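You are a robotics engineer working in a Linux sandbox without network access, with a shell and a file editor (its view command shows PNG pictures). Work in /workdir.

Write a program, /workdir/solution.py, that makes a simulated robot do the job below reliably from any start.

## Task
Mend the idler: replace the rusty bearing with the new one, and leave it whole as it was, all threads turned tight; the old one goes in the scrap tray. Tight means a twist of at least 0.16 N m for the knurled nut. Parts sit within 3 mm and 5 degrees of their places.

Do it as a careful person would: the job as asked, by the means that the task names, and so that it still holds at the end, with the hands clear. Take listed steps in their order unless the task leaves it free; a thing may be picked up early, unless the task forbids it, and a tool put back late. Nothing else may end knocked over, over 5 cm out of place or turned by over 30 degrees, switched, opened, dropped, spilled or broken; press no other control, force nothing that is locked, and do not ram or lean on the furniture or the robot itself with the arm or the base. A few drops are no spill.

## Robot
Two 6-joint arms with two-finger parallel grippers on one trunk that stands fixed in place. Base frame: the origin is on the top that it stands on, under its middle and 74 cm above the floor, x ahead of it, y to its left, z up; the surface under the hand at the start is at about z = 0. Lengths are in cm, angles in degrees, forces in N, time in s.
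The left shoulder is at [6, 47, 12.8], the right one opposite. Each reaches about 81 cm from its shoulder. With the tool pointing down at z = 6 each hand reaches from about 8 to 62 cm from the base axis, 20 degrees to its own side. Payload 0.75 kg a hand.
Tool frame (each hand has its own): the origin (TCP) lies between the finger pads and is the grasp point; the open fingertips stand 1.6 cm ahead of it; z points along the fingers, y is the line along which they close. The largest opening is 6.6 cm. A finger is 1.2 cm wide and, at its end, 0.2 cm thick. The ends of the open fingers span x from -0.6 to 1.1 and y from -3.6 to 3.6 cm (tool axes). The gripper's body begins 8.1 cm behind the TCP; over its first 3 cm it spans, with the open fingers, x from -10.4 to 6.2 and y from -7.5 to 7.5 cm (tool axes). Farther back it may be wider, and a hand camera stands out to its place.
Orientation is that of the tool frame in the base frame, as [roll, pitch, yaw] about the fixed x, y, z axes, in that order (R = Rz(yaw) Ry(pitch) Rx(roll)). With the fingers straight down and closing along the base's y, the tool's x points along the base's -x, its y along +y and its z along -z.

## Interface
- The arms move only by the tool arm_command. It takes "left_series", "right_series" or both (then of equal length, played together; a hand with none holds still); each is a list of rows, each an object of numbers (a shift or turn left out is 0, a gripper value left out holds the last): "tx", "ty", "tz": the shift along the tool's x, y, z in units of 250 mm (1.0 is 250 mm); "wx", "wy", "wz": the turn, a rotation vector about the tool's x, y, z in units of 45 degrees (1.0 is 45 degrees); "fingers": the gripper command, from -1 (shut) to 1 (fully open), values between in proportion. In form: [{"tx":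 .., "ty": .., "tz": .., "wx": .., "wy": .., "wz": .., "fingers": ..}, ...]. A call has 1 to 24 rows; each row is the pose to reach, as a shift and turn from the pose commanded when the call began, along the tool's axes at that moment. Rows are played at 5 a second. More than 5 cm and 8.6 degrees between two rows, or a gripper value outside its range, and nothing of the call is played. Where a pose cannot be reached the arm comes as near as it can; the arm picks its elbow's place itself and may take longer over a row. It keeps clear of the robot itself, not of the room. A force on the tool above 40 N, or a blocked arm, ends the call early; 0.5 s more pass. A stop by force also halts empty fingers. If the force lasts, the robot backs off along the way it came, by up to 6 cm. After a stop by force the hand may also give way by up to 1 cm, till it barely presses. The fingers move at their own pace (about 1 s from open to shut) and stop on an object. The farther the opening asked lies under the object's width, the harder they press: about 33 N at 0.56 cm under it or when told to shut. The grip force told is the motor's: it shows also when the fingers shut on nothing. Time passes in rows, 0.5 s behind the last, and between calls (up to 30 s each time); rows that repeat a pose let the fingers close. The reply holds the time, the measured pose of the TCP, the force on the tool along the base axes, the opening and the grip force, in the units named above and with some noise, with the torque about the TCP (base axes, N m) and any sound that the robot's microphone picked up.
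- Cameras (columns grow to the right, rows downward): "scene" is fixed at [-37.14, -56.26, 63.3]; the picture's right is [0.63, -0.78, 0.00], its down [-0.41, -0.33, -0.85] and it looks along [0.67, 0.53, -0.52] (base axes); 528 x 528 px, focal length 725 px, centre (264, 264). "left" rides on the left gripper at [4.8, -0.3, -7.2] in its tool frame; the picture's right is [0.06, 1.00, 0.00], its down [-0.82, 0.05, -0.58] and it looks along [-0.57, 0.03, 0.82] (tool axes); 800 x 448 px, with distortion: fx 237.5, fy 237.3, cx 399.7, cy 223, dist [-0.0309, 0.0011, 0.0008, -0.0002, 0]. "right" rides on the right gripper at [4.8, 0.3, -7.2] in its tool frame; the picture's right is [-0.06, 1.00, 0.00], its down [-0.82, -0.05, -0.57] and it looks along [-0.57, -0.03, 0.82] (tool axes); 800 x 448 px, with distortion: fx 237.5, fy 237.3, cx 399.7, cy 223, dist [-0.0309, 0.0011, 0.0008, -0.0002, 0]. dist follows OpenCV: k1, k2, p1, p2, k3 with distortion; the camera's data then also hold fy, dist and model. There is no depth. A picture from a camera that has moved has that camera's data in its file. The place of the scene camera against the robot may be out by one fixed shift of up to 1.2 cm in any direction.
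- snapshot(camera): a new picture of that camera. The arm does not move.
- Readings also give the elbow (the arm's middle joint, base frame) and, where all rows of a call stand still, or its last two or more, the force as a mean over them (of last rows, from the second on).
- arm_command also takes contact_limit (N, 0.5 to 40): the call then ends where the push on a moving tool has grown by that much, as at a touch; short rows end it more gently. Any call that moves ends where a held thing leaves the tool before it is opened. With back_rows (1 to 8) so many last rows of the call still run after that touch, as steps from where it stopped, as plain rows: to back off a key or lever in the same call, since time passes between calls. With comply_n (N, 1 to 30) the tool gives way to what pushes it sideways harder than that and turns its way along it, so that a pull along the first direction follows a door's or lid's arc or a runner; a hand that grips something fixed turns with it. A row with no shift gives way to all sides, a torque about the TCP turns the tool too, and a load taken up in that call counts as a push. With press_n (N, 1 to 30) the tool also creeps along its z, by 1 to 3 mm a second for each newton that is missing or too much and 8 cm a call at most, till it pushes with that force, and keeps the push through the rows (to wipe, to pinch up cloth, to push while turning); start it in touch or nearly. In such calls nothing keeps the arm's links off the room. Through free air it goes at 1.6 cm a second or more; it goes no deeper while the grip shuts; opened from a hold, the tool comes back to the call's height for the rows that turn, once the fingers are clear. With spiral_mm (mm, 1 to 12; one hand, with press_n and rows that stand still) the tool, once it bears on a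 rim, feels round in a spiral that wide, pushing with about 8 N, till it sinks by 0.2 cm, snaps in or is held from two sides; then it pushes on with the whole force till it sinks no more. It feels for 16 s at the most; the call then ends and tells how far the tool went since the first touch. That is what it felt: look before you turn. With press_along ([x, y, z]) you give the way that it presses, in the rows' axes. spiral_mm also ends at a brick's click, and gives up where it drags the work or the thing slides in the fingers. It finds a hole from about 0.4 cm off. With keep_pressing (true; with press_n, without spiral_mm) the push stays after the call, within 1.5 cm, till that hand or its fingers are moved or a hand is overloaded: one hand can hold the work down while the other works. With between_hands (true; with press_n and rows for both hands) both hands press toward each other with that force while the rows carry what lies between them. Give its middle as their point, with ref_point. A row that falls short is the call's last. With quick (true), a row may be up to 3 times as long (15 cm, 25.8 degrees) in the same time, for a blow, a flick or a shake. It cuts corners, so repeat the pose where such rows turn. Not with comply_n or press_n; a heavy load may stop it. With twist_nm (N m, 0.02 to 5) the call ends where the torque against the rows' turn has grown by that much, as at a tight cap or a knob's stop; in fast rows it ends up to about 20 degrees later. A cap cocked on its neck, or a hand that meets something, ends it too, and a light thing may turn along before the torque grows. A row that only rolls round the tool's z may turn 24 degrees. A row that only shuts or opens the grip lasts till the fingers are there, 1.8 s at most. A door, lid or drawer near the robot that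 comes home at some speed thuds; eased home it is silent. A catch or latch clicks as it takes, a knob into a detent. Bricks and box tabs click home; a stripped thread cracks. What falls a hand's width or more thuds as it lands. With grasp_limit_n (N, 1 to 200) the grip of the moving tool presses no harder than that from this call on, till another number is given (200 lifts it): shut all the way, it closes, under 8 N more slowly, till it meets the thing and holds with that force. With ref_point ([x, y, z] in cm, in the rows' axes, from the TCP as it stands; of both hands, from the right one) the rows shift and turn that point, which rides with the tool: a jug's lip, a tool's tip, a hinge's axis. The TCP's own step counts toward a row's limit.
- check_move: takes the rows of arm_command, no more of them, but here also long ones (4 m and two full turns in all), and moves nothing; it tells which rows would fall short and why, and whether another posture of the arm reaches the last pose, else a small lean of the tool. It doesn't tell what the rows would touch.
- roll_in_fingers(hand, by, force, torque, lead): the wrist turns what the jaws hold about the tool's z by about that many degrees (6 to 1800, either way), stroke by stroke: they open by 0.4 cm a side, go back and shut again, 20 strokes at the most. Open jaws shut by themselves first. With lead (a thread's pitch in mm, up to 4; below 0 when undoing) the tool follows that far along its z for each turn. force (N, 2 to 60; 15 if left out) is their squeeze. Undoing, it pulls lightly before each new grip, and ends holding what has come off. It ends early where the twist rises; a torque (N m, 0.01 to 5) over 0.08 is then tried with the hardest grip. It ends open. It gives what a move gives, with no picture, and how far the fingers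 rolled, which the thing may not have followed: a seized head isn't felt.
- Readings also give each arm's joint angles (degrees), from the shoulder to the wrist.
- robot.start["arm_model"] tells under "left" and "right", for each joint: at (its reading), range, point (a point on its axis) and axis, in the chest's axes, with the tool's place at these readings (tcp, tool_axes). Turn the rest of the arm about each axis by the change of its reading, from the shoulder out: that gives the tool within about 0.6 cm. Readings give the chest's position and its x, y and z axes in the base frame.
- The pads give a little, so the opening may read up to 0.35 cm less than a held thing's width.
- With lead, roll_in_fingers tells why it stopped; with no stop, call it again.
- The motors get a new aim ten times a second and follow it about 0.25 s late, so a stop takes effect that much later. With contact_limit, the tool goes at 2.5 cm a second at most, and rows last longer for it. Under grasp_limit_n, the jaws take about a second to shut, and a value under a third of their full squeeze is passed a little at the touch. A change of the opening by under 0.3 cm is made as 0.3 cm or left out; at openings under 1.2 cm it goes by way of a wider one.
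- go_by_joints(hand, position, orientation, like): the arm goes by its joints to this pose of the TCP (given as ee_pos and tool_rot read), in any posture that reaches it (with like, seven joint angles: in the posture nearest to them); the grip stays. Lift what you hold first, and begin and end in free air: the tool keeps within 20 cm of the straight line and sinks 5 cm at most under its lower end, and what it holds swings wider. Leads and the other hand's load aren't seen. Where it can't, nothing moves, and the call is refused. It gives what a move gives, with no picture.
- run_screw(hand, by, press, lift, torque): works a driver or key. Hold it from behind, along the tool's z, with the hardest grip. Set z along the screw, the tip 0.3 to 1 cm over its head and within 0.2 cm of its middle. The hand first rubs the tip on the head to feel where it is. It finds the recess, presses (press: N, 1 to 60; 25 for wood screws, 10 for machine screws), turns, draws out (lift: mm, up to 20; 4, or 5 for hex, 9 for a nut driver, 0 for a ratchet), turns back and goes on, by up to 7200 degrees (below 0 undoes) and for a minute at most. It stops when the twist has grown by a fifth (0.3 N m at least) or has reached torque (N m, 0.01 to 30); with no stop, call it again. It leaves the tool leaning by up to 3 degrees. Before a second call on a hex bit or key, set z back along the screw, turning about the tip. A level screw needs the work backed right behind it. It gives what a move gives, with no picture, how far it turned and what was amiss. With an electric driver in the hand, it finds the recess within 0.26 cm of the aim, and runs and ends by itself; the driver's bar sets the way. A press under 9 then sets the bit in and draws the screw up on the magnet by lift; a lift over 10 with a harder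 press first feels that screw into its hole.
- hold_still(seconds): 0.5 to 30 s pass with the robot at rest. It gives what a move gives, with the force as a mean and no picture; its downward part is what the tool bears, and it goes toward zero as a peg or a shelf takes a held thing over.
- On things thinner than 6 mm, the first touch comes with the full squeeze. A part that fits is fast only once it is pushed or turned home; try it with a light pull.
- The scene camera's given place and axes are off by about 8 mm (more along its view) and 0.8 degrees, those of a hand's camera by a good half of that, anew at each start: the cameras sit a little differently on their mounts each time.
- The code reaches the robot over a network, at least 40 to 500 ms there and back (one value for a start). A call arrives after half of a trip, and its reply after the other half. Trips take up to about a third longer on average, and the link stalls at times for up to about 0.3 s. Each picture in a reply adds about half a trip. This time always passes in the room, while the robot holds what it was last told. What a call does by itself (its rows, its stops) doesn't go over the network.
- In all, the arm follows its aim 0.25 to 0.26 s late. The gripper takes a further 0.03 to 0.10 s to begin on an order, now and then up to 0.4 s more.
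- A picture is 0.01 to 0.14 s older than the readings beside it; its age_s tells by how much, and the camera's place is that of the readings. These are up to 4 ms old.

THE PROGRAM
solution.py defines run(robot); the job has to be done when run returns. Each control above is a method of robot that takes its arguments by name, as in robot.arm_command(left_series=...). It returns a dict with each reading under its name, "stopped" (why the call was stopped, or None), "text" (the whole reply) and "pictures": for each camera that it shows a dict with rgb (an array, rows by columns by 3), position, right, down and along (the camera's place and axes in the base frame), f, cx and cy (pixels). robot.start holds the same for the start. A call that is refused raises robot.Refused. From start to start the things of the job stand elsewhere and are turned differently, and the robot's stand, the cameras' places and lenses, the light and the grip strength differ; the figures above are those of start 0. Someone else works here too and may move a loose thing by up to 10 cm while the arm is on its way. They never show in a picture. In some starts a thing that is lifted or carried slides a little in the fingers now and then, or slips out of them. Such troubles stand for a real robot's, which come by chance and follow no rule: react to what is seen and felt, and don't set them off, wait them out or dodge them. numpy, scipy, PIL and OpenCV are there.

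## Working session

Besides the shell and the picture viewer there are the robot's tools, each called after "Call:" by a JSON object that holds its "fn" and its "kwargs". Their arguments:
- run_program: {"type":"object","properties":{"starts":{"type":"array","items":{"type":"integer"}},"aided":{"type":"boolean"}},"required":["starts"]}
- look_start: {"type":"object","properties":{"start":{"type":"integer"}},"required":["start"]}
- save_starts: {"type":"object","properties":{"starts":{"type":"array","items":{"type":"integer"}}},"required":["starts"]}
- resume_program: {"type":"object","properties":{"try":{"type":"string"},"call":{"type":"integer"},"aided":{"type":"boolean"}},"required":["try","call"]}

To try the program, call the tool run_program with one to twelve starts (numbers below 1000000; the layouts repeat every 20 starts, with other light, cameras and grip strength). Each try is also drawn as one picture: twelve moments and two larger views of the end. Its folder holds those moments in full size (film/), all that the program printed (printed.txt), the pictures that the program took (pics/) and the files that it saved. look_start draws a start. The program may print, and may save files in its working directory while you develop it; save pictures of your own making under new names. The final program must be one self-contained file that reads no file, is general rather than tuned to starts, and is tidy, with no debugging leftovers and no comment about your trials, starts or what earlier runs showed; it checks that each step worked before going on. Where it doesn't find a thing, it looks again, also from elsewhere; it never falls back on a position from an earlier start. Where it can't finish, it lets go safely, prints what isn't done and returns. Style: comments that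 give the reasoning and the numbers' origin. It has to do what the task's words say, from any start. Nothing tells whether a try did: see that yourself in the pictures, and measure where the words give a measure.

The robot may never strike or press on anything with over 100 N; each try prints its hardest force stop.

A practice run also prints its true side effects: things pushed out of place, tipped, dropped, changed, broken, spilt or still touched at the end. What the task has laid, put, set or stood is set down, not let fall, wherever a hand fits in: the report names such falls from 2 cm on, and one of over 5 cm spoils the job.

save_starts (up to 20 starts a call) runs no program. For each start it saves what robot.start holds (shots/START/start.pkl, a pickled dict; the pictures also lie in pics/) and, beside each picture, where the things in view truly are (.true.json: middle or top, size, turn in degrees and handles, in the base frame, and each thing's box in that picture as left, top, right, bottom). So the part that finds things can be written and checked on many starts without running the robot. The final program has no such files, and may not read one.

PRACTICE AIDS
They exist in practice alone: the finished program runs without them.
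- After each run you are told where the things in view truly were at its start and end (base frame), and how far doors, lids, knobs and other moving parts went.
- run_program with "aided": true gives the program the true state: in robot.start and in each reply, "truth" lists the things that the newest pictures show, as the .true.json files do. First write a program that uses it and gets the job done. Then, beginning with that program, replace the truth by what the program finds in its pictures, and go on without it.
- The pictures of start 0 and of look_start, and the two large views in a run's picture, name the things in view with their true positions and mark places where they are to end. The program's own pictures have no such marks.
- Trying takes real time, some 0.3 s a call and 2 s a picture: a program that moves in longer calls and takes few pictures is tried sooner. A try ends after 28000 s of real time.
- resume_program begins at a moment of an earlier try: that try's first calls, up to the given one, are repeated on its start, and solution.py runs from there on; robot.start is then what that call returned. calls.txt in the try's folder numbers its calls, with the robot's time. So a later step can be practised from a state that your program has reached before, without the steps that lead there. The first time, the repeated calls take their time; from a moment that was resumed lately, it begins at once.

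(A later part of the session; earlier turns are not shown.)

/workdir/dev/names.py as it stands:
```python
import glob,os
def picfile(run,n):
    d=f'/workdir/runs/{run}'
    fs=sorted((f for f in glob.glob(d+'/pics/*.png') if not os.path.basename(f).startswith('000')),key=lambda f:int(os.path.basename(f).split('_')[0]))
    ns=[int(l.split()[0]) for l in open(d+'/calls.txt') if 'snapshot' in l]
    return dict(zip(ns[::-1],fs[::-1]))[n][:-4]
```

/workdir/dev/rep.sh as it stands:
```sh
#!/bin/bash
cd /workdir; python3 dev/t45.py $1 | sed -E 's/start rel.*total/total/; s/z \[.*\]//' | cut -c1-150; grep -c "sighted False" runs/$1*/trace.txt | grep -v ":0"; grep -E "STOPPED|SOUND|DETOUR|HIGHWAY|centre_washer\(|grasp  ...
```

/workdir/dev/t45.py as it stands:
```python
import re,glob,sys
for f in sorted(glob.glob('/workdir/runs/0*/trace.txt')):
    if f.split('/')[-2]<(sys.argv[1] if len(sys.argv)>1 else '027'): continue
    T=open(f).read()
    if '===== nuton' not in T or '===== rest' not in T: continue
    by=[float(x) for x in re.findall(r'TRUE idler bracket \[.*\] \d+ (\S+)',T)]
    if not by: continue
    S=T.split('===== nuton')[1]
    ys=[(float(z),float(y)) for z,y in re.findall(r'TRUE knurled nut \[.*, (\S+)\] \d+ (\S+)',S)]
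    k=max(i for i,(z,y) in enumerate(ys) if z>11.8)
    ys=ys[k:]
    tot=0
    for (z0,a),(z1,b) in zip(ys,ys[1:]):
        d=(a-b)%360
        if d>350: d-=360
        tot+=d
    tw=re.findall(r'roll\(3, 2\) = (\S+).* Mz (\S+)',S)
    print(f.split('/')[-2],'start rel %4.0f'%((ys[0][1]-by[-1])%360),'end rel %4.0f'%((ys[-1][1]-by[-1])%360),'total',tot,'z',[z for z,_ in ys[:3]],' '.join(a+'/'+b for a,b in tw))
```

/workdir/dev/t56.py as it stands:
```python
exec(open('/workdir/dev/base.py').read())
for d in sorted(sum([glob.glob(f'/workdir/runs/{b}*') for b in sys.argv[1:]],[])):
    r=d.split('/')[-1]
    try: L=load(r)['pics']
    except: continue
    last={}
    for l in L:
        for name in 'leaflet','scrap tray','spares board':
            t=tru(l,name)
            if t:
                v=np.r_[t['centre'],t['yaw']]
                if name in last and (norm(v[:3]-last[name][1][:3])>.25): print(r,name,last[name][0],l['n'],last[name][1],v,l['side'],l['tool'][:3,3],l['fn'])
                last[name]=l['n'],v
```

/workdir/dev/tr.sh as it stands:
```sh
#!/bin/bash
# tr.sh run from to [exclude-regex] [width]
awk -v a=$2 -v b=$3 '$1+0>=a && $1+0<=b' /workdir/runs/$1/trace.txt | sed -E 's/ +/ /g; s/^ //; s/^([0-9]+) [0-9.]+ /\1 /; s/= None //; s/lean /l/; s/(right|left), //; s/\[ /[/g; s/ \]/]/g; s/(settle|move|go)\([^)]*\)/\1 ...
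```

```bash
cd /workdir; dev/rep.sh 048; python3 dev/t56.py 048; dev/tr.sh 048_start178 20 60 | head -80
```

```text
048_start178 total 2159.0  1.80/0.35 2.98/0.31 2.68/0.34
048_start180 total 2156.0  1.72/0.33 3.02/0.33 2.75/0.38
048_start182 total 2155.0  1.69/0.32 2.81/0.37
048_start189 total 2158.0  1.80/0.20 2.84/0.25 2.58/0.33
048_start190 total 2157.0  1.74/0.32 2.64/0.36
048_start192 total 2165.0  1.65/0.29 2.98/0.35 2.96/0.32 3.18/0.29 3.47/0.21 3.09/0.21 3.48/0.06 2.57/0.15 2.38/0.33 2.31/0.56
048_start194 total 2157.0  1.53/0.29 3.52/0.36 2.23/0.39
048_start195 total 2153.0  1.86/0.31 2.58/0.29 3.09/0.34
048_start196 total 2151.0  2.07/0.11 2.99/0.13 2.90/0.13 2.37/0.35
048_start197 total 2156.0  1.74/0.28 2.84/0.35 3.13/0.33 2.85/0.33
048_start225 total 2161.0  1.89/0.28 2.86/0.32 2.98/0.30 2.91/0.35 2.97/0.35 2.83/0.41
runs/048_start197/trace.txt:1
178: 481 949.7 < examine = None tip [ 1.67 47.74 3.65] lean 5.7 q5 -33 open 5.00 Mz -0.02 
180: 307 580.2 STOPPED stopped in row 8 (right hand): the held thing left the tool F [-2.1, -4.8, -0.2]
180: 315 592.0 height_on_shaft(new bearing, 0.20) = None tip [-0.3 -1.34 14.19] lean 0.4 q5 -1 open 4.72 Mz -0.01 
191: 125 231.4 STOPPED stopped in row 7 (left hand): the held thing left the tool F [-0.6, 0.5, -0.4]
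191: 132 242.9 height_on_shaft(nut, 0.20) = None tip [-0.51 1.26 13.62] lean 0.2 q5 1 open 4.69 Mz -0.06 
197: 556 1099.0 height_on_shaft(nut, 0.05) = None tip [-0.04 -0.69 10.81] lean 0.7 q5 -166 open 4.52 Mz -0.04 
225: 117 233.8 STOPPED stopped in row 2 (left hand): the force on the tool passed its limit at 40 N  F [-5.3, 5.3, -4.1]
21 go tip [-1.51 -4.74 23.75] l0.5 q5 -0 open 6.59 Mz -0.05 
22 spot_slab() = ([26.02 -2.62 0.]/0.0,0.50) 
22 sighted True shift [-0.98 -1.23 0.57]
23 go tip [1.9 -4.34 17.59] l1.4 q5 -44 open 6.59 Mz -0.01 
24 sighted True shift [-0.05 -0.16 0.1]
25 go tip [-3.91 -2.44 17.64] l1.4 q5 45 open 6.59 Mz 0.02 
26 sighted True shift [0.04 0.03 -0.02]
26 < calibrate tip [-3.91 -2.39 17.62] l1.5 q5 45 open 6.59 Mz 0.02 
27 go tip [2.17 -28.41 23.46] l0.2 q5 1 open 6.59 Mz -0.01 
28 spot_slab() = ([31.2 -23.7 0.]/0.0,0.92) 
29 go tip [-8.75 -16.87 25.68] l0.5 q5 1 open 6.59 Mz 0.00 
31 go tip [10.5 -36.93 28.26] l0.3 q5 19 open 6.59 Mz 0.04 
32 go tip [5.09 38.94 14.84] l2.9 q5 1 open 6.59 Mz -0.06 
33 spot() 
34 go tip [4.94 40.11 10.94] l1.5 q5 -45 open 6.59 Mz -0.08 
35 spot() 
36 go tip [4.47 38.3 10.86] l0.2 q5 49 open 6.59 Mz 0.06 
37 spot() 
38 go tip [14.62 39.73 15.04] l0.2 q5 1 open 6.59 Mz -0.04 
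39 spot() 
40 go tip [8.34 49.73 14.81] l0.4 q5 1 open 6.59 Mz -0.06 
41 spot() 
42 go tip [-1.18 28.25 15.14] l0.2 q5 1 open 6.59 Mz 0.01 
43 spot() 
44 go tip [9.02 29.59 15.12] l0.0 q5 0 open 6.59 Mz -0.01 
45 spot() 
46 go tip [22.63 33.84 26.93] l0.5 q5 -68 open 6.59 Mz -0.02 
47 spot() 
48 go tip [14.56 59.07 15.16] l0.1 q5 -30 open 6.59 Mz -0.02 
49 spot() 
50 go tip [-7.98 19.53 15.04] l0.2 q5 1 open 6.59 Mz -0.02 
51 spot() 
52 go tip [15.06 19.27 20.94] l0.1 q5 0 open 6.59 Mz 0.00 
53 spot() 
53 spot_on_edge([11], new bearing) 
53 TROUBLE the new bearing was not found
56 move tip [15.1 19.28 23.85] l0.3 q5 -0 open 4.69 Mz -0.02 
58 < recover tip [10.55 -36.99 28.25] l0.1 q5 19 open 4.69 Mz 0.00 
60 go tip [-4.46 24.8 20.81] l0.8 q5 0 open 6.59 Mz -0.05 
```

```bash
cd /workdir && dev/tr.sh 048_start191 112 135 | head -70; cat dev/pm.py; cat dev/base.py
```

```text
113 nut_is_free(-30) = False tip [0.03 -0.54 11.47] l1.2 q5 -166 open 2.49 Mz 0.00 part [-0.04 -0.2 10.94]/1.1 
114 settle tip [-0.01 -0.41 11.31] l1.1 q5 -166 open 4.48 Mz -0.02 
115 roll(332.05) = 331.66 tip [0.11 -0.21 11.27] l1.2 q5 166 open 4.48 Mz 0.03 
116 TRUE idler bracket [23.7, 5.9, 5.5] 0 -76.0
116 TRUE step pulley [23.7, 5.9, 6.4] 0 0
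116 TRUE flanged bush [23.7, 5.9, 8.4] 0 0
116 TRUE end washer [23.7, 5.8, 9.9] 0 0
116 TRUE knurled nut [23.7, 5.9, 11.6] 0 -79.0
116 sighted True shift [0.18 -0.15 0.02]
116 height_on_shaft(nut, 0.05) = 10.78 tip [0.21 -0. 11.29] l1.2 q5 166 open 4.48 Mz 0.03 
118 settle tip [0.2 -0.31 11.32] l0.4 q5 165 open 4.48 Mz -0.03 
119 grip(nut, [23.55 6.38 10.78]/0.0, 18) = True tip [0.28 -0.27 11.33] l0.5 q5 165 open 2.56 Mz -0.04 part [0.04 0.03 10.78]/0.2 
119 < regrip_nut tip [0.28 -0.27 11.33] l0.5 q5 165 open 2.56 Mz -0.04 part [0.04 0.03 10.78]/0.2 
121 roll(-302, 20) = -301.85 tip [0.08 -0.61 11.71] l1.1 q5 -137 open 2.51 Mz -0.08 part [0.21 -0.25 11.16]/0.9 
121 spin_nut(-302) = True tip [0.08 -0.61 11.71] l1.1 q5 -137 open 2.51 Mz -0.08 part [0.21 -0.25 11.16]/0.9 
124 roll(-10.00, 4) = -9.74 tip [0.28 -1.21 12.33] l2.3 q5 -147 open 2.49 Mz -0.02 part [0.35 -0.85 11.78]/1.9 
124 nut_is_free(-30) = True tip [0.28 -1.21 12.33] l2.3 q5 -147 open 2.49 Mz -0.02 part [0.35 -0.85 11.78]/1.9 
125 TROUBLE the nut slipped out of the left hand
125 STOPPED stopped in row 7 (left hand): the held thing left the tool; the commanded pose is now the measured one F [-0.6, 0.5, -0.4]
128 move tip [0.37 -1.39 15.7] l1.9 q5 -148 open 4.69 Mz 0.05 
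130 go tip [-0.39 1.27 13.66] l0.2 q5 1 open 4.69 Mz -0.06 
131 TRUE end washer [23.7, 5.9, 9.9] 0 0
131 TRUE knurled nut [40.5, -21.6, 1.3] 90 127.0
131 TRUE scrap tray [37.9, -28.5, 1.3] 0 0
131 sighted True shift [0.02 0.11 -0.04]
132 sighted True shift [-0. 0.01 -0.]
132 height_on_shaft(nut, 0.20) tip [-0.51 1.26 13.62] l0.2 q5 1 open 4.69 Mz -0.06 
133 go tip [0.1 0. 14.68] l0.2 q5 1 open 4.69 Mz -0.02 
134 spot() 
135 go tip [-0.78 -0.79 13.35] l0.4 q5 -50 open 4.69 Mz -0.04 
import sys,cv2,numpy as np,glob
# pm.py out scale cols box run:n ...
out,sc,cols,box=sys.argv[1],float(sys.argv[2]),int(sys.argv[3]),sys.argv[4]
ims=[]; exec(open('/workdir/dev/names.py').read())
for a in sys.argv[5:]:
    if ':' in a: run,a=a.split(':')
    im=cv2.imread(picfile(run,int(a))+'.png')
    if box!='-':
        x0,y0,x1,y1=map(int,box.split(',')); im=im[y0:y1,x0:x1]
    im=cv2.resize(im,None,fx=sc,fy=sc,interpolation=cv2.INTER_CUBIC if sc>=1 else cv2.INTER_AREA)
    cv2.putText(im,f"{run} {a}",(3,14),0,.45,(0,255,255),1); ims.append(im)
while len(ims)%cols: ims.append(ims[0]*0)
cv2.imwrite(out,np.vstack([np.hstack(ims[i:i+cols]) for i in range(0,len(ims),cols)]))
import pickle,sys,glob
exec(open('/workdir/src/a_geo.py').read()); exec(open('/workdir/src/b_vis.py').read())
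np.set_printoptions(precision=2,suppress=True,linewidth=200)
def load(f): return pickle.load(open(f'/workdir/runs/{f}/log.pkl','rb'))
def pic_of(l):
    p=Picture(l['p'])
    if 'mount' in l: p.blank_fingers(l['mount'],l['open'])
    return p
def tru(l,name):
    for t in l['truth'] or []:
        if name in t['name'] and 'centre' in t: return t
def draw(p,M,part,half=60,sc=3,txt=''):
    P,_=outline(p,M,part); uv=p.project(carry(M,P)); c=p.project(carry(M,[[0,0,part.solid[-1][2]/2]]))[0]
    A=np.array([[sc,0,sc*(half-c[0])],[0,sc,sc*(half-c[1])]],float)
    im=cv2.warpAffine(np.uint8(p.image[...,::-1]).copy(),A,(int(2*half*sc),)*2,flags=cv2.INTER_CUBIC)
    for u in uv@A[:,:2].T+A[:,2]: cv2.circle(im,tuple(np.int32(u*16)),12,(0,255,0),-1,cv2.LINE_AA,4)
    cv2.putText(im,txt,(3,14),0,.45,(0,255,255),1); return im
def montage(ims,cols,out):
    while len(ims)%cols: ims.append(ims[0]*0)
    cv2.imwrite(out,np.vstack([np.hstack(ims[i:i+cols]) for i in range(0,len(ims),cols)]))
import json; exec(open("/workdir/dev/names.py").read())
def logpic(run,l,mask=True):
    f=picfile(run,l["n"])
    d=json.load(open(f+'.json')); d['rgb']=cv2.imread(f+'.png')[...,::-1].copy(); p=Picture(d)
    if mask: p.blank_fingers(l['mount'],l['open'])
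    return p
def pics(run): return {l['n']:l for l in load(run)['pics']}
```

```bash
cd /workdir && python3 dev/pm.py tmp/a.png 1 2 - 048_start178:33 35 37 41; dev/tr.sh 048_start178 250 262 | head -30; dev/tr.sh 048_start178 473 500 | head -50; dev/tr.sh 048_start191 100 126 'sighted|settle' | head -50
```

```text
250 spot_slab() = ([31.2 -23.7 0.]/0.0,0.91) 
251 go tip [-8.7 -16.97 25.55] l0.2 q5 1 open 6.59 Mz -0.02 
253 go tip [10.55 -36.86 28.07] l0.4 q5 19 open 6.59 Mz 0.03 
254 go tip [4.9 38.95 14.9] l2.8 q5 0 open 6.59 Mz -0.03 
255 spot() 
256 go tip [4.64 40.28 10.96] l1.4 q5 -45 open 6.59 Mz -0.05 
257 spot() 
258 go tip [4.3 38.47 10.96] l0.2 q5 48 open 6.59 Mz 0.02 
259 spot() = [24.8 44.5 0.49]/1.2 
259 < search = [24.8 44.5 0.49]/1.2 tip [4.3 38.47 10.96] l0.2 q5 48 open 6.59 Mz 0.02 
260 go tip [10.21 38.35 28.06] l0.4 q5 -19 open 6.59 Mz -0.02 
260 ===== nutoff
473 spot_slab() = ([31.12 -23.76 0.]/0.0,0.87) 
473 ===== newon
474 go tip [10.55 -36.96 28.07] l0.1 q5 19 open 3.88 Mz 0.02 
476 go tip [3.03 45.39 14.34] l10.0 q5 0 open 5.00 Mz -0.10 
477 spot() = [24.89 44.14 0.94]/36.6 
477 < search = [24.89 44.14 0.94]/36.6 tip [3.03 45.39 14.34] l10.0 q5 0 open 5.00 Mz -0.10 
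478 go tip [1.74 43.86 3.92] l1.5 q5 38 open 5.00 Mz -0.01 
479 TRUE new bearing [28.5, 52.8, 0.6] 0 0
480 go tip [1.67 47.74 3.65] l5.7 q5 -33 open 5.00 Mz -0.02 
481 < examine tip [1.67 47.74 3.65] l5.7 q5 -33 open 5.00 Mz -0.02 
481 < pick tip [1.67 47.74 3.65] l5.7 q5 -33 open 5.00 Mz -0.02 
483 go tip [3.22 44.98 14.37] l9.8 q5 1 open 5.00 Mz 0.05 
484 spot() = [28.21 53.37 -0.14]/1.2 
484 < search = [28.21 53.37 -0.14]/1.2 tip [3.22 44.98 14.37] l9.8 q5 1 open 5.00 Mz 0.05 
485 go tip [3.28 54.76 4.68] l6.6 q5 54 open 5.00 Mz -0.10 
487 go tip [2.81 54.54 4.26] l3.1 q5 -48 open 5.00 Mz 0.02 
488 < examine = [28.13 53.27 -0.04]/0.1 tip [2.81 54.54 4.26] l3.1 q5 -48 open 5.00 Mz 0.02 
490 go tip [3.28 53.94 5.33] l0.4 q5 -1 open 4.41 Mz -0.02 
491 refit() = ([28.12 53.28 0.06]/0.1,0.75) 
492 move tip [3.21 53.96 2.72] l0.1 q5 -1 open 4.41 Mz 0.02 
492 settle tip [3.21 53.96 2.72] l0.1 q5 -1 open 4.41 Mz 0.02 
493 refit() = ([28.09 53.26 0.1]/0.1,0.65) 
494 move tip [3.12 54.06 0.32] l0.1 q5 -1 open 4.41 Mz -0.09 
499 settle tip [3.16 53.99 0.39] l0.3 q5 -1 open 4.41 Mz 0.04 
500 refit() = ([28.07 53.25 0.15]/0.1,0.60) 
100 grip(nut, [23.7 6.58 10.66]/0.0, 18) = True tip [0.24 -0.26 11.19] l0.4 q5 165 open 2.60 Mz -0.01 part [0.02 0.02 10.66]/0.3 
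100 < regrip_nut tip [0.24 -0.26 11.19] l0.4 q5 165 open 2.60 Mz -0.01 part [0.02 0.02 10.66]/0.3 
102 roll(-302, 20) = -301.62 tip [-0.02 -0.34 11.45] l0.4 q5 -136 open 2.51 Mz -0.05 part [0.09 -0.01 10.92]/0.2 
102 spin_nut(-302) = True tip [-0.02 -0.34 11.45] l0.4 q5 -136 open 2.51 Mz -0.05 part [0.09 -0.01 10.92]/0.2 
105 roll(-10.00, 4) = -9.85 tip [-0.05 -0.49 11.47] l0.8 q5 -146 open 2.47 Mz 0.02 part [-0. -0.14 10.93]/0.7 
107 roll(-10.00, 4) = -9.69 tip [-0.02 -0.52 11.47] l1.0 q5 -156 open 2.47 Mz -0.02 part [-0.03 -0.18 10.94]/0.9 
109 roll(-10.00, 4) = -9.88 tip [0.03 -0.53 11.48] l1.2 q5 -166 open 2.49 Mz -0.01 part [-0.04 -0.19 10.95]/1.1 
113 nut_is_free(-30) = False tip [0.03 -0.54 11.47] l1.2 q5 -166 open 2.49 Mz 0.00 part [-0.04 -0.2 10.94]/1.1 
115 roll(332.05) = 331.66 tip [0.11 -0.21 11.27] l1.2 q5 166 open 4.48 Mz 0.03 
116 TRUE idler bracket [23.7, 5.9, 5.5] 0 -76.0
116 TRUE step pulley [23.7, 5.9, 6.4] 0 0
116 TRUE flanged bush [23.7, 5.9, 8.4] 0 0
116 TRUE end washer [23.7, 5.8, 9.9] 0 0
116 TRUE knurled nut [23.7, 5.9, 11.6] 0 -79.0
116 height_on_shaft(nut, 0.05) = 10.78 tip [0.21 -0. 11.29] l1.2 q5 166 open 4.48 Mz 0.03 
119 grip(nut, [23.55 6.38 10.78]/0.0, 18) = True tip [0.28 -0.27 11.33] l0.5 q5 165 open 2.56 Mz -0.04 part [0.04 0.03 10.78]/0.2 
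119 < regrip_nut tip [0.28 -0.27 11.33] l0.5 q5 165 open 2.56 Mz -0.04 part [0.04 0.03 10.78]/0.2 
121 roll(-302, 20) = -301.85 tip [0.08 -0.61 11.71] l1.1 q5 -137 open 2.51 Mz -0.08 part [0.21 -0.25 11.16]/0.9 
121 spin_nut(-302) = True tip [0.08 -0.61 11.71] l1.1 q5 -137 open 2.51 Mz -0.08 part [0.21 -0.25 11.16]/0.9 
124 roll(-10.00, 4) = -9.74 tip [0.28 -1.21 12.33] l2.3 q5 -147 open 2.49 Mz -0.02 part [0.35 -0.85 11.78]/1.9 
124 nut_is_free(-30) = True tip [0.28 -1.21 12.33] l2.3 q5 -147 open 2.49 Mz -0.02 part [0.35 -0.85 11.78]/1.9 
125 TROUBLE the nut slipped out of the left hand
125 STOPPED stopped in row 7 (left hand): the held thing left the tool; the commanded pose is now the measured one F [-0.6, 0.5, -0.4]
```

View /workdir/tmp/a.png

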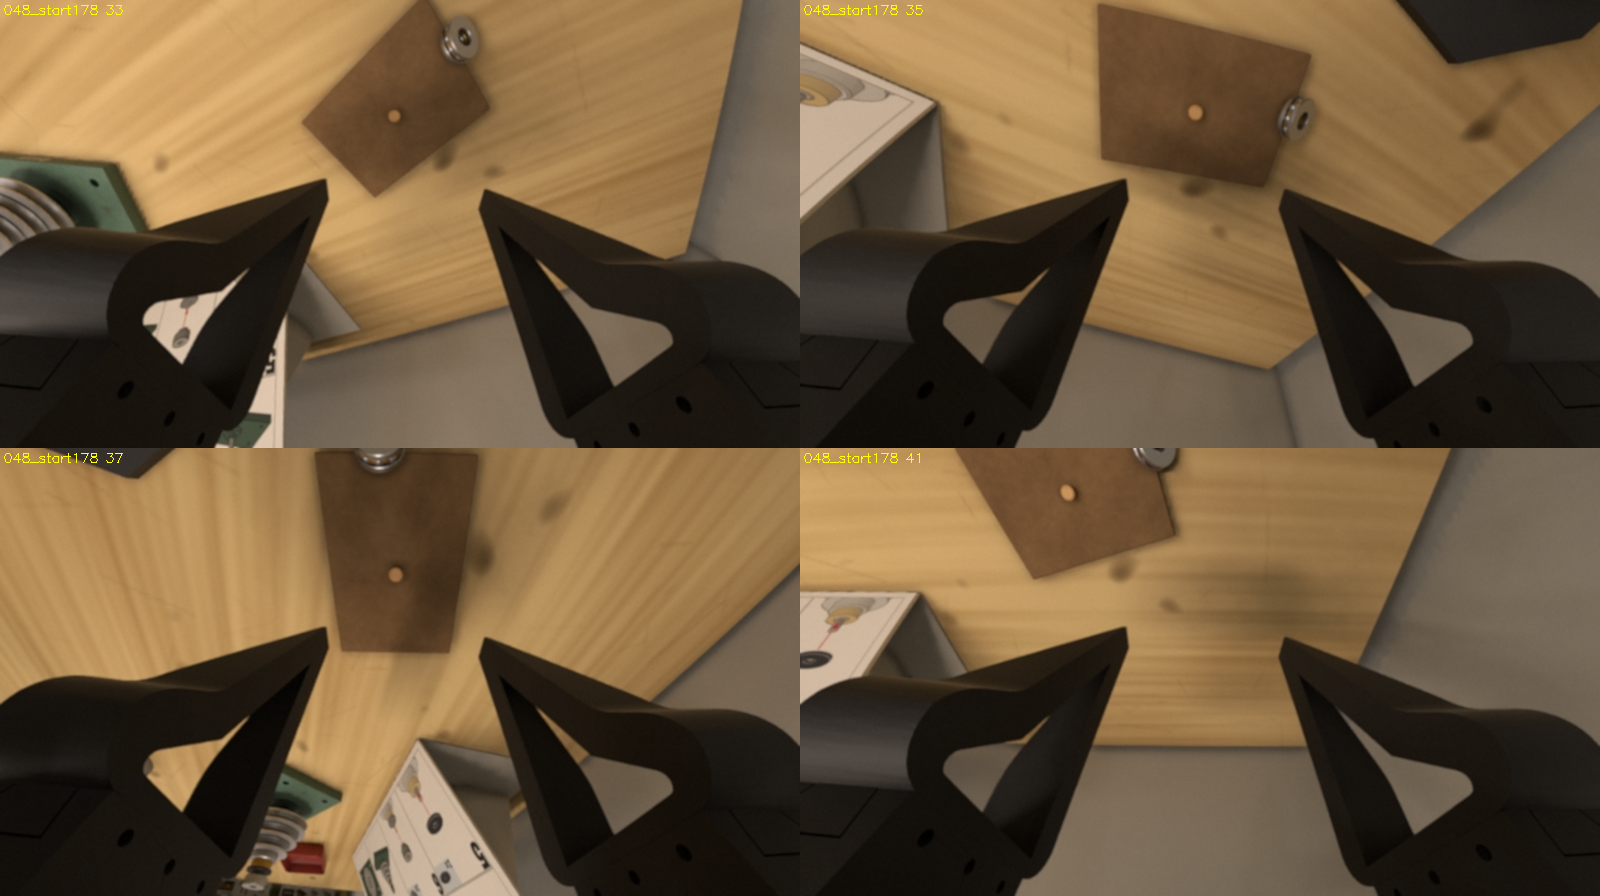

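```bash
cd /workdir && cat src/b_vis.py
```

```text
# ---------------------------------------------------------------- the things
# Sizes were measured with the hand cameras. A part's frame lies in the middle of
# its underside. `rings` are its sharp circular edges as (radius, height), `solid`
# the cylinders (radius, from, to) that can hide them, `grip` the height of the
# fingertips when it is held, `width` the opening read then, and `seat` the height
# of its underside on the shaft. It is recognised where a `share` of its rings lies
# on edges; the pulley's steps, all one grey, show least. Only the nut has other
# rings from `below`. A ring counts where the sine of its `slant` to the view is large enough.

Part = namedtuple('Part', 'name rings solid grip width seat colour share below slant', defaults=[(), .35])
NUT = Part('nut', ((1.365, 1.53), (.405, 1.53)), ((1.365, .5, 1.53), (.8, 0, 1.53)), .6, 2.54, 10.1, 'grey', .7,
           ((1.365, .5), (.8, 0), (.49, 0)))
WASHER = Part('washer', ((1.605, .4), (.46, .4)), ((1.605, 0, .4),), 0, 3.03, 9.67, 'grey', .55)
NEW = Part('new bearing', ((1.48, 1.1), (.62, 1.1)), ((1.48, 0, 1.1),), .25, 2.83, 2.8, 'grey', .52)
OLD = NEW._replace(name='rusty bearing', colour='rust')
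# The pulley is gripped by its hub. The bush and the washer ride on it, fenced in by the fingers.
STACK = Part('pulley', ((4.41, 1.42), (3.635, 2.87), (2.81, 4.12)),
             ((4.41, 0, 1.42), (3.635, 1.42, 2.87), (2.81, 2.87, 4.12), (1.605, 4.12, 6.17)), 4.35, 3.28, 3.9, 'grey', .4)
NEW_HELD = NEW._replace(rings=((1.445, 1.1), (.66, 1.1)))  # between the jaws it is near enough to show its chamfers

PLATE, BOARD, TRAY = (8., 5.2, 1.65), (7., 5., .9), (6., 4.5, 2.6)  # half length, half width, top
PEG, TRAY_FLOOR = (.6, 1.5), .4  # radius and top of the peg in the board's middle
PLATE_FOOT = .38  # the plate's sides end this far above the table
PLATE_HOLES = [(a * 6.2, b * 3.4) for a in (-1, 1) for b in (-1, 1)]
SHAFT = [(2.2, 1.65, 2.8), (.6, 2.8, 10.9)]
SHAFT_STEP, STUD_TOP = 9.8, 10.9

# Outline of the +y finger's end as the hand camera sees it, in tool axes with the
# jaws shut, and the middle of the fingertips, which is the point that is steered.
FINGER = np.array([[1.37, 1.64, -1.44], [.89, .01, 1.56], [-.11, -.01, 1.40], [-1.21, .30, -1.48]])
TIP = np.array([.38, 0, 1.5])


# -------------------------------------------------------------------- vision
# In this section M is always the pose of the thing in the camera's frame.

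class Picture:
    """A picture with its lens. Colours are judged against the table's wood,
    which takes out the camera's colour cast and the light's strength."""

    def __init__(self, data):
        self.image = data['rgb'].astype(np.float32)
        U, _, Vt = np.linalg.svd(np.array([data['right'], data['down'], data['along']], float).T)
        self.told = pose(U @ Vt, data['position'])
        self.focal = np.array([data['f'], data.get('fy', data['f'])])
        self.centre = np.array([data['cx'], data['cy']])
        self.distortion = np.array(data.get('dist', np.zeros(5)), float)
        self.blind = np.zeros(self.image.shape[:2], np.uint8)
        some = self.image[::3, ::3].reshape(-1, 3) + 1
        red, yellow = np.log(some[:, 0] / some[:, 1]), np.log(some[:, 1] / some[:, 2])
        wooden = (yellow > .35) & (yellow < 1) & (red > .05) & (red < .45) & (some[:, 0] > 70)
        self.wood = np.median(some[wooden], 0) if wooden.sum() > 50 else np.array([150., 120, 75])

    def tones(self, rgb):
        """Brightness, redness and yellowness as logarithms; wood has 0 for each."""
        L = np.log((np.maximum(rgb, 0) + 3) / (self.wood + 3))
        return L[..., 1], L[..., 0] - L[..., 1], L[..., 1] - L[..., 2]

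    def project(self, P):
        z = np.maximum(P[..., 2], 1e-3)
        x, y = P[..., 0] / z, P[..., 1] / z
        k1, k2, p1, p2, k3 = self.distortion
        r2 = np.minimum(x * x + y * y, 6)
        g = 1 + r2 * (k1 + r2 * (k2 + r2 * k3))
        return np.stack([x * g + 2 * p1 * x * y + p2 * (r2 + 2 * x * x),
                         y * g + 2 * p2 * x * y + p1 * (r2 + 2 * y * y)], -1) * self.focal + self.centre

    def sample(self, uv):
        uv = uv.astype(np.float32)
        return cv2.remap(self.image, uv[..., 0], uv[..., 1], cv2.INTER_CUBIC, borderMode=cv2.BORDER_REPLICATE)

    def shows(self, uv, margin=4):
        """Which of these pixels lie in the picture and not behind the fingers."""
        rows, columns = self.blind.shape
        u, v = np.clip(uv[..., 0], 0, columns - 1), np.clip(uv[..., 1], 0, rows - 1)
        return ((u > margin) & (u < columns - 1 - margin) & (v > margin) & (v < rows - 1 - margin)
                & (self.blind[v.astype(int), u.astype(int)] == 0))

    def blank_fingers(self, mount, opening):
        for sign in (-1, 1):
            outline = np.vstack([[1.9, 3.3, -4.3], FINGER, [-2.1, .5, -4.]])
            uv = self.project(carry(inv(mount), (outline + [0, opening / 2, 0]) * [1, sign, 1]))
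            edge = self.centre[0] + sign * 900
            cv2.fillPoly(self.blind, [np.int32(np.r_[uv, [[uv[-1, 0], 600], [edge, 600], [edge, uv[0, 1]]]])], 1)
        self.blind = cv2.dilate(self.blind, np.ones((7, 7), np.uint8))

    def plan(self, M, z, half, cell):
        """The plane at height z of frame M seen from above: its tones, which cells
        the picture shows, and the cells' coordinates along either axis."""
        grid = np.arange(-half, half + cell / 2, cell)
        X, Y = np.meshgrid(grid, grid)
        P = carry(M, np.stack([X, Y, np.full_like(X, z)], -1))
        uv = self.project(P)
        seen = self.shows(uv, 1) & (P[..., 2] > .3 * norm(P, axis=-1))
        return self.tones(cv2.GaussianBlur(self.sample(uv), (0, 0), .8)), seen, grid


def painted(tones, colour):
    """Which pixels have this colour; each limit lies midway between neighbours."""
    bright, red, yellow = tones
    green = (.5 * yellow - red > .14) & (bright > -1.5)
    if colour == 'green':
        return green
    if colour == 'red':
        return (red > .3) & (bright > -2.3)
    if colour == 'rust':
        return (red > .17) & (red - yellow < .5)
    if colour == 'grey':
        return (yellow < -.15) & (red < .1) & (bright > -1.4) & ~green
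    warm = (red > -.12) & (red < .25) & (yellow > -.15)
    if colour == 'brown':
        return warm & (red > .03) & (bright < -.35)
    return warm & (bright > -.9)


def blurred(mask, kernel):
    """The share of the kernel that the mask fills, for every place."""
    kernel = kernel.astype(np.float32)
    return cv2.filter2D(mask.astype(np.float32), -1, kernel / kernel.sum(), borderType=cv2.BORDER_CONSTANT)


def find_slab(picture, M, size, colour, half, yaws, cell=.25):
    """Place and yaw, in frame M, of a coloured oblong with wood round it, and a
    score that is 1 where all of that is seen."""
    length, width, top = size
    tones, seen, grid = picture.plan(M, top, half, cell)
    own = seen & painted(tones, colour)
    sign = own * 1. - (seen & painted(tones, 'wood') & ~own)
    X, Y = np.meshgrid(*[cell * np.arange(-(11 // cell), 11 // cell + 1)] * 2)
    best = -np.inf, None
    for yaw in yaws:
        u, v = np.abs(np.tensordot(rz(yaw)[:2, :2].T, [X, Y], 1))
        inner = (u < length) & (v < width)
        rim = (u < length + 1.2) & (v < width + 1.2) & ~inner
        score = .7 * blurred(sign, inner) - .3 * blurred(sign, rim)
        i, j = np.unravel_index(score.argmax(), score.shape)
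        if score[i, j] > best[0]:
            best = score[i, j], pose(rz(yaw), [grid[j], grid[i], 0])
    return best[::-1]


def circle(radius, z, count, middle=(0, 0)):
    """Points and tangents of a level circle."""
    a = np.arange(count) * 2 * np.pi / count
    c, s, flat = np.cos(a), np.sin(a), np.zeros(count)
    return np.c_[middle[0] + radius * c, middle[1] + radius * s, flat + z], np.c_[-s, c, flat]


def hidden(P, eye, cylinders, grow=0.):
    """Which points the cylinders round the z axis hide from the eye."""
    d = eye - P
    d[np.abs(d[:, 2]) < 1e-9, 2] = 1e-9
    nearest = -(P[:, :2] * d[:, :2]).sum(1) / np.maximum((d[:, :2] ** 2).sum(1), 1e-9)
    out = np.zeros(len(P), bool)
    for radius, low, high in cylinders:
        ends = np.sort([(low + .01 - P[:, 2]) / d[:, 2], (high - .01 - P[:, 2]) / d[:, 2]], 0).clip(0, 1)
        t = np.clip(nearest, *ends)
        out |= (ends[1] > ends[0]) & (norm(P[:, :2] + t[:, None] * d[:, :2], axis=1) < radius + grow - .002)
    return out


def across(picture, M, P, tangents):
    """Pixels of edge points, and the edge's normal there."""
    uv = picture.project(carry(M, P))
    t = picture.project(carry(M, P + .01 * tangents)) - uv
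    return uv, np.c_[-t[:, 1], t[:, 0]] / (norm(t, axis=1)[:, None] + 1e-12)


def find_edges(picture, M, P, tangents, span, strength):
    """Looks `span` pixels to either side of each edge point for the peak of
    strength(colours, their slope). Gives its pixel, the normal and its height."""
    uv, n = across(picture, M, P, tangents)
    s = np.arange(-span - 4, span + 4.01, .5)
    line, along = uv[:, None] + s[None, :, None] * n[:, None], n[:, None, ::-1] * [1, -1]
    colours = sum(picture.sample(line + k * along) for k in (-.8, 0, .8)) / 3
    g = strength(colours, 2 * gaussian_filter1d(colours, 1.2, axis=1, order=1))
    peak = (g >= np.roll(g, 1, 1)) & (g >= np.roll(g, -1, 1)) & (np.abs(s) <= span)
    k = np.where(peak, g * np.exp(-.5 * (s / (1.2 * span)) ** 2), -1e9).argmax(1).clip(1, len(s) - 2)
    i = np.arange(len(P))
    a, b, c = g[i, k - 1], g[i, k], g[i, k + 1]
    offset = s[k] + .5 * np.clip(.5 * (a - c) / np.minimum(a - 2 * b + c, -1e-6), -.5, .5)
    return uv + offset[:, None] * n, n, b * peak[i, k]


def brighter(colours, slope):
    return slope[..., 0]


def any_change(colours, slope):
    return norm(slope, axis=2) / (norm(colours.mean(1), axis=1)[:, None] + 25)


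def align(picture, M, P, pixels, normals, span, guess, weight):
    """Robust least squares: the pose that brings the points P onto the edges found,
    held toward `guess` by `weight`. Also the misses and the pose's information."""
    def misses(M):
        return ((picture.project(carry(M, P)) - pixels) * normals).sum(1)

    for _ in range(4):
        r = misses(M)
        J = np.array([(misses(M @ step) - r) / 1e-3 for step in SMALL_STEPS]).T
        w = 1 / max(span / 4, .6) ** 2 / (1 + (r / max(span / 6, .3)) ** 2)
        information = J.T @ (J * w[:, None])
        M = M @ twist(-np.linalg.solve(information + weight, J.T @ (w * r) + weight @ gap(guess, M)))
    return M, np.abs(misses(M)), information


SMALL_STEPS = [twist(e * 1e-3) for e in np.eye(6)]


def within(*spread):
    return np.diag(1 / np.array(spread, float) ** 2)


def fit_plate(picture, M, guess, weight, spans, cylinders):
    """Fits the bracket's outline and its four holes. Gives the pose, its
    information, and whether enough of the outline was found."""
    def green_to_wood(colours, slope):
        _, red, yellow = picture.tones(gaussian_filter1d(colours, 1.5, axis=1))
        fits = (np.roll(red, 6, 1) < -.17) & (np.roll(red, -5, 1) > -.12) & (np.roll(yellow, -5, 1) > -.15)
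        return slope[..., 0] * fits

    def clear(P, grow):
        return ~hidden(P, eye, cylinders, grow) & picture.shows(picture.project(carry(M, P)))

    for span in spans:
        eye, P, tangents = inv(M)[:3, 3], [], []
        for k in range(4):
            out, half = PLATE[k % 2], PLATE[1 - k % 2]
            normal, along = rz(90 * k).T[:2]
            # A side that faces the camera meets the wood at its foot.
            z = PLATE_FOOT if eye @ normal > out else PLATE[2]
            s = np.arange(.4 - half, half - .39, .3)
            P.append(normal * out + s[:, None] * along + [0, 0, z])
            tangents.append(np.tile(along, (len(s), 1)))
        P, tangents = np.vstack(P), np.vstack(tangents)
        due = clear(P, .25)
        if due.sum() < 12:
            return M, None, False
        pixels, normals, strength = find_edges(picture, M, P[due], tangents[due], span, green_to_wood)
        good = (strength > 3) & picture.shows(pixels)
        found = [(P[due][good], pixels[good], normals[good])]
        for hole in PLATE_HOLES if span <= 3 else ():
            P, tangents = circle(.44, PLATE[2], 8, hole)
            if clear(P, .15).all():
                pixels, normals, strength = find_edges(picture, M, P, tangents, 1.5, lambda c, slope: slope[..., 1])
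                if strength.min() > 5:
                    found.append((P, pixels, normals))
        M, miss, information = align(picture, M, *map(np.vstack, zip(*found)), span, guess, weight)
    return M, information, (miss[:good.sum()] < .6).sum() >= max(12, .6 * due.sum())


def outline(picture, M, part):
    """The points of a part's rings that can be seen, with their tangents. Rings seen
    nearly edge-on are left out, as any straight edge would fit them."""
    eye = inv(M)[:3, 3]
    rings = part.below if part.below and eye[2] < 0 else part.rings
    P, tangents = map(np.vstack, zip(*(circle(r, z, int(16 + 20 * min(r, 2))) for r, z in rings)))
    seen = (~hidden(P, eye, part.solid) & picture.shows(picture.project(carry(M, P)))
            & (np.abs(eye[2] - P[:, 2]) > part.slant * norm(eye - P, axis=1)))
    return P[seen], tangents[seen]


def fit_part(picture, part, guess, spread, search=0.):
    """Fits a part's rings, first trying level shifts of up to `search` cm.
    Gives the pose and the share of the visible rings that lies on edges."""
    M = guess
    P, tangents = outline(picture, M, part)
    if len(P) < 25:
        return M, 0.
    if search:
        pixel = norm(M[:3, 3]) / picture.focal[0]
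        grid = np.arange(-search, search + pixel, max(1.5 * pixel, search / 20))
        shifts = np.array([[a, b, 0] if part.slant else [0, a, b] for a in grid for b in grid])
        n, uv = across(picture, M, P, tangents)[1], picture.project(carry(M, P + shifts[:, None]))
        a, b = picture.sample(uv + 1.5 * n), picture.sample(uv - 1.5 * n)
        score = np.minimum(norm(a - b, axis=2) / (norm(a + b, axis=2) + 50), .15).mean(1)
        M = M @ pose(None, shifts[score.argmax()])
    for span in (4, 2.5, 1.5):
        P, tangents = outline(picture, M, part)
        if len(P) < 25:
            return M, 0.
        pixels, normals, strength = find_edges(picture, M, P, tangents, span, any_change)
        good = strength > .04
        M, miss, _ = align(picture, M, P[good], pixels[good], normals[good], span, guess, within(*spread))
    return M, np.exp(-.5 * (miss / .45) ** 2).sum() / len(P)


def postures(part, face):
    """How a part may lie with the middle of its widest face at this place: flat, propped up, or on its head."""
    axes = [np.eye(3)] + [rz(yaw) @ ry(13 if part is STACK else 30) for yaw in range(0, 360, 90)]
    poses = [pose(axis, face) @ pose(None, [0, 0, -part.solid[0][2]]) for axis in axes]
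    return poses + [pose(rx(180), face)] * bool(part.below)


def on_edge(part, place):
    """How a part may stand on its edge at this place on the table."""
    radius, low, high = part.solid[0]
    return [pose(rz(yaw), [*place[:2], 0]) @ pose(ry(90), [-(low + high) / 2, 0, radius]) for yaw in range(0, 360, 20)]


def rims_of(part):
    """A part on its edge shows from above as a band between its two rims; its faces mirror the table."""
    radius, low, high = part.solid[0]
    return part._replace(rings=((radius, low), (radius, high)) + part.below[1:2], below=(), slant=0, share=.5)


def upper_face(part, M):
    return carry(M, [0, 0, part.solid[0][2] * (M[2, 2] > 0)])


def find_blobs(picture, camera, part, near, cell=.25):
    """Places within 16 cm of `near` where a disc of the part's colour stands out, best first."""
    radius, _, top = part.solid[0]
    around = pose(None, [*near[:2], .4])  # midway between the table and the board's top
    tones, seen, grid = picture.plan(inv(camera) @ around, top, 16, cell)
    mask = seen & painted(tones, part.colour)
    r = np.hypot(*np.meshgrid(*[cell * np.arange(-((radius + 1.5) // cell), (radius + 1.5) // cell + 1)] * 2))
    score = blurred(mask, (r < radius) & (r > .4 * radius)) - blurred(mask, (r > radius + .4) & (r < radius + 1.3))
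    peaks = np.argwhere((score == cv2.dilate(score, np.ones((9, 9)))) & (score > .25))
    return [carry(around, [grid[j], grid[i], 0]) for i, j in sorted(peaks, key=lambda p: -score[tuple(p)])[:6]]


def best(fits, least):
    """Of (share, pose) pairs, the pose with the greatest share, or None if that is too small."""
    return max([(least, None)] + fits, key=lambda fit: fit[0])[1]


def fit_fingers(picture, mount, opening):
    """Corrects the camera's pose on the gripper from the fingers' outline, dark
    against the table. Gives None where the outline isn't clear."""
    P, tangents = [], []
    for sign in (-1, 1):
        V = (FINGER + [0, opening / 2, 0]) * [1, sign, 1]
        for k, stretch in enumerate(((.35, .92, 16), (.2, .8, 8), (.08, .8, 16))):
            d = V[k + 1] - V[k]
            P.append(V[k] + np.linspace(*stretch)[:, None] * d)
            tangents.append(np.tile(sign * d / norm(d), (stretch[2], 1)))
    P, tangents, M = np.vstack(P), np.vstack(tangents), inv(mount)
    grid = np.arange(-1.5, 1.51, .15)
    shifts = np.array(np.meshgrid(grid, grid, grid[::2])).reshape(3, -1).T
    n, uv = across(picture, M, P, tangents)[1], picture.project(carry(M, P)[None] + shifts[:, None])
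    a, b = picture.sample(uv + 3 * n)[..., 0], picture.sample(uv - 3 * n)[..., 0]
    M = pose(None, shifts[np.clip((a - b) / (a + b + 20), -.25, .25).mean(1).argmax()]) @ M
    for span in (5, 3, 2):
        pixels, normals, strength = find_edges(picture, M, P, tangents, span, brighter)
        good = strength > 4
        M, miss, _ = align(picture, M, P[good], pixels[good], normals[good], span, inv(mount), within(9, 9, 9, .3, .3, .3))
    return inv(M) if (miss < .7).sum() > .75 * len(P) else None
```

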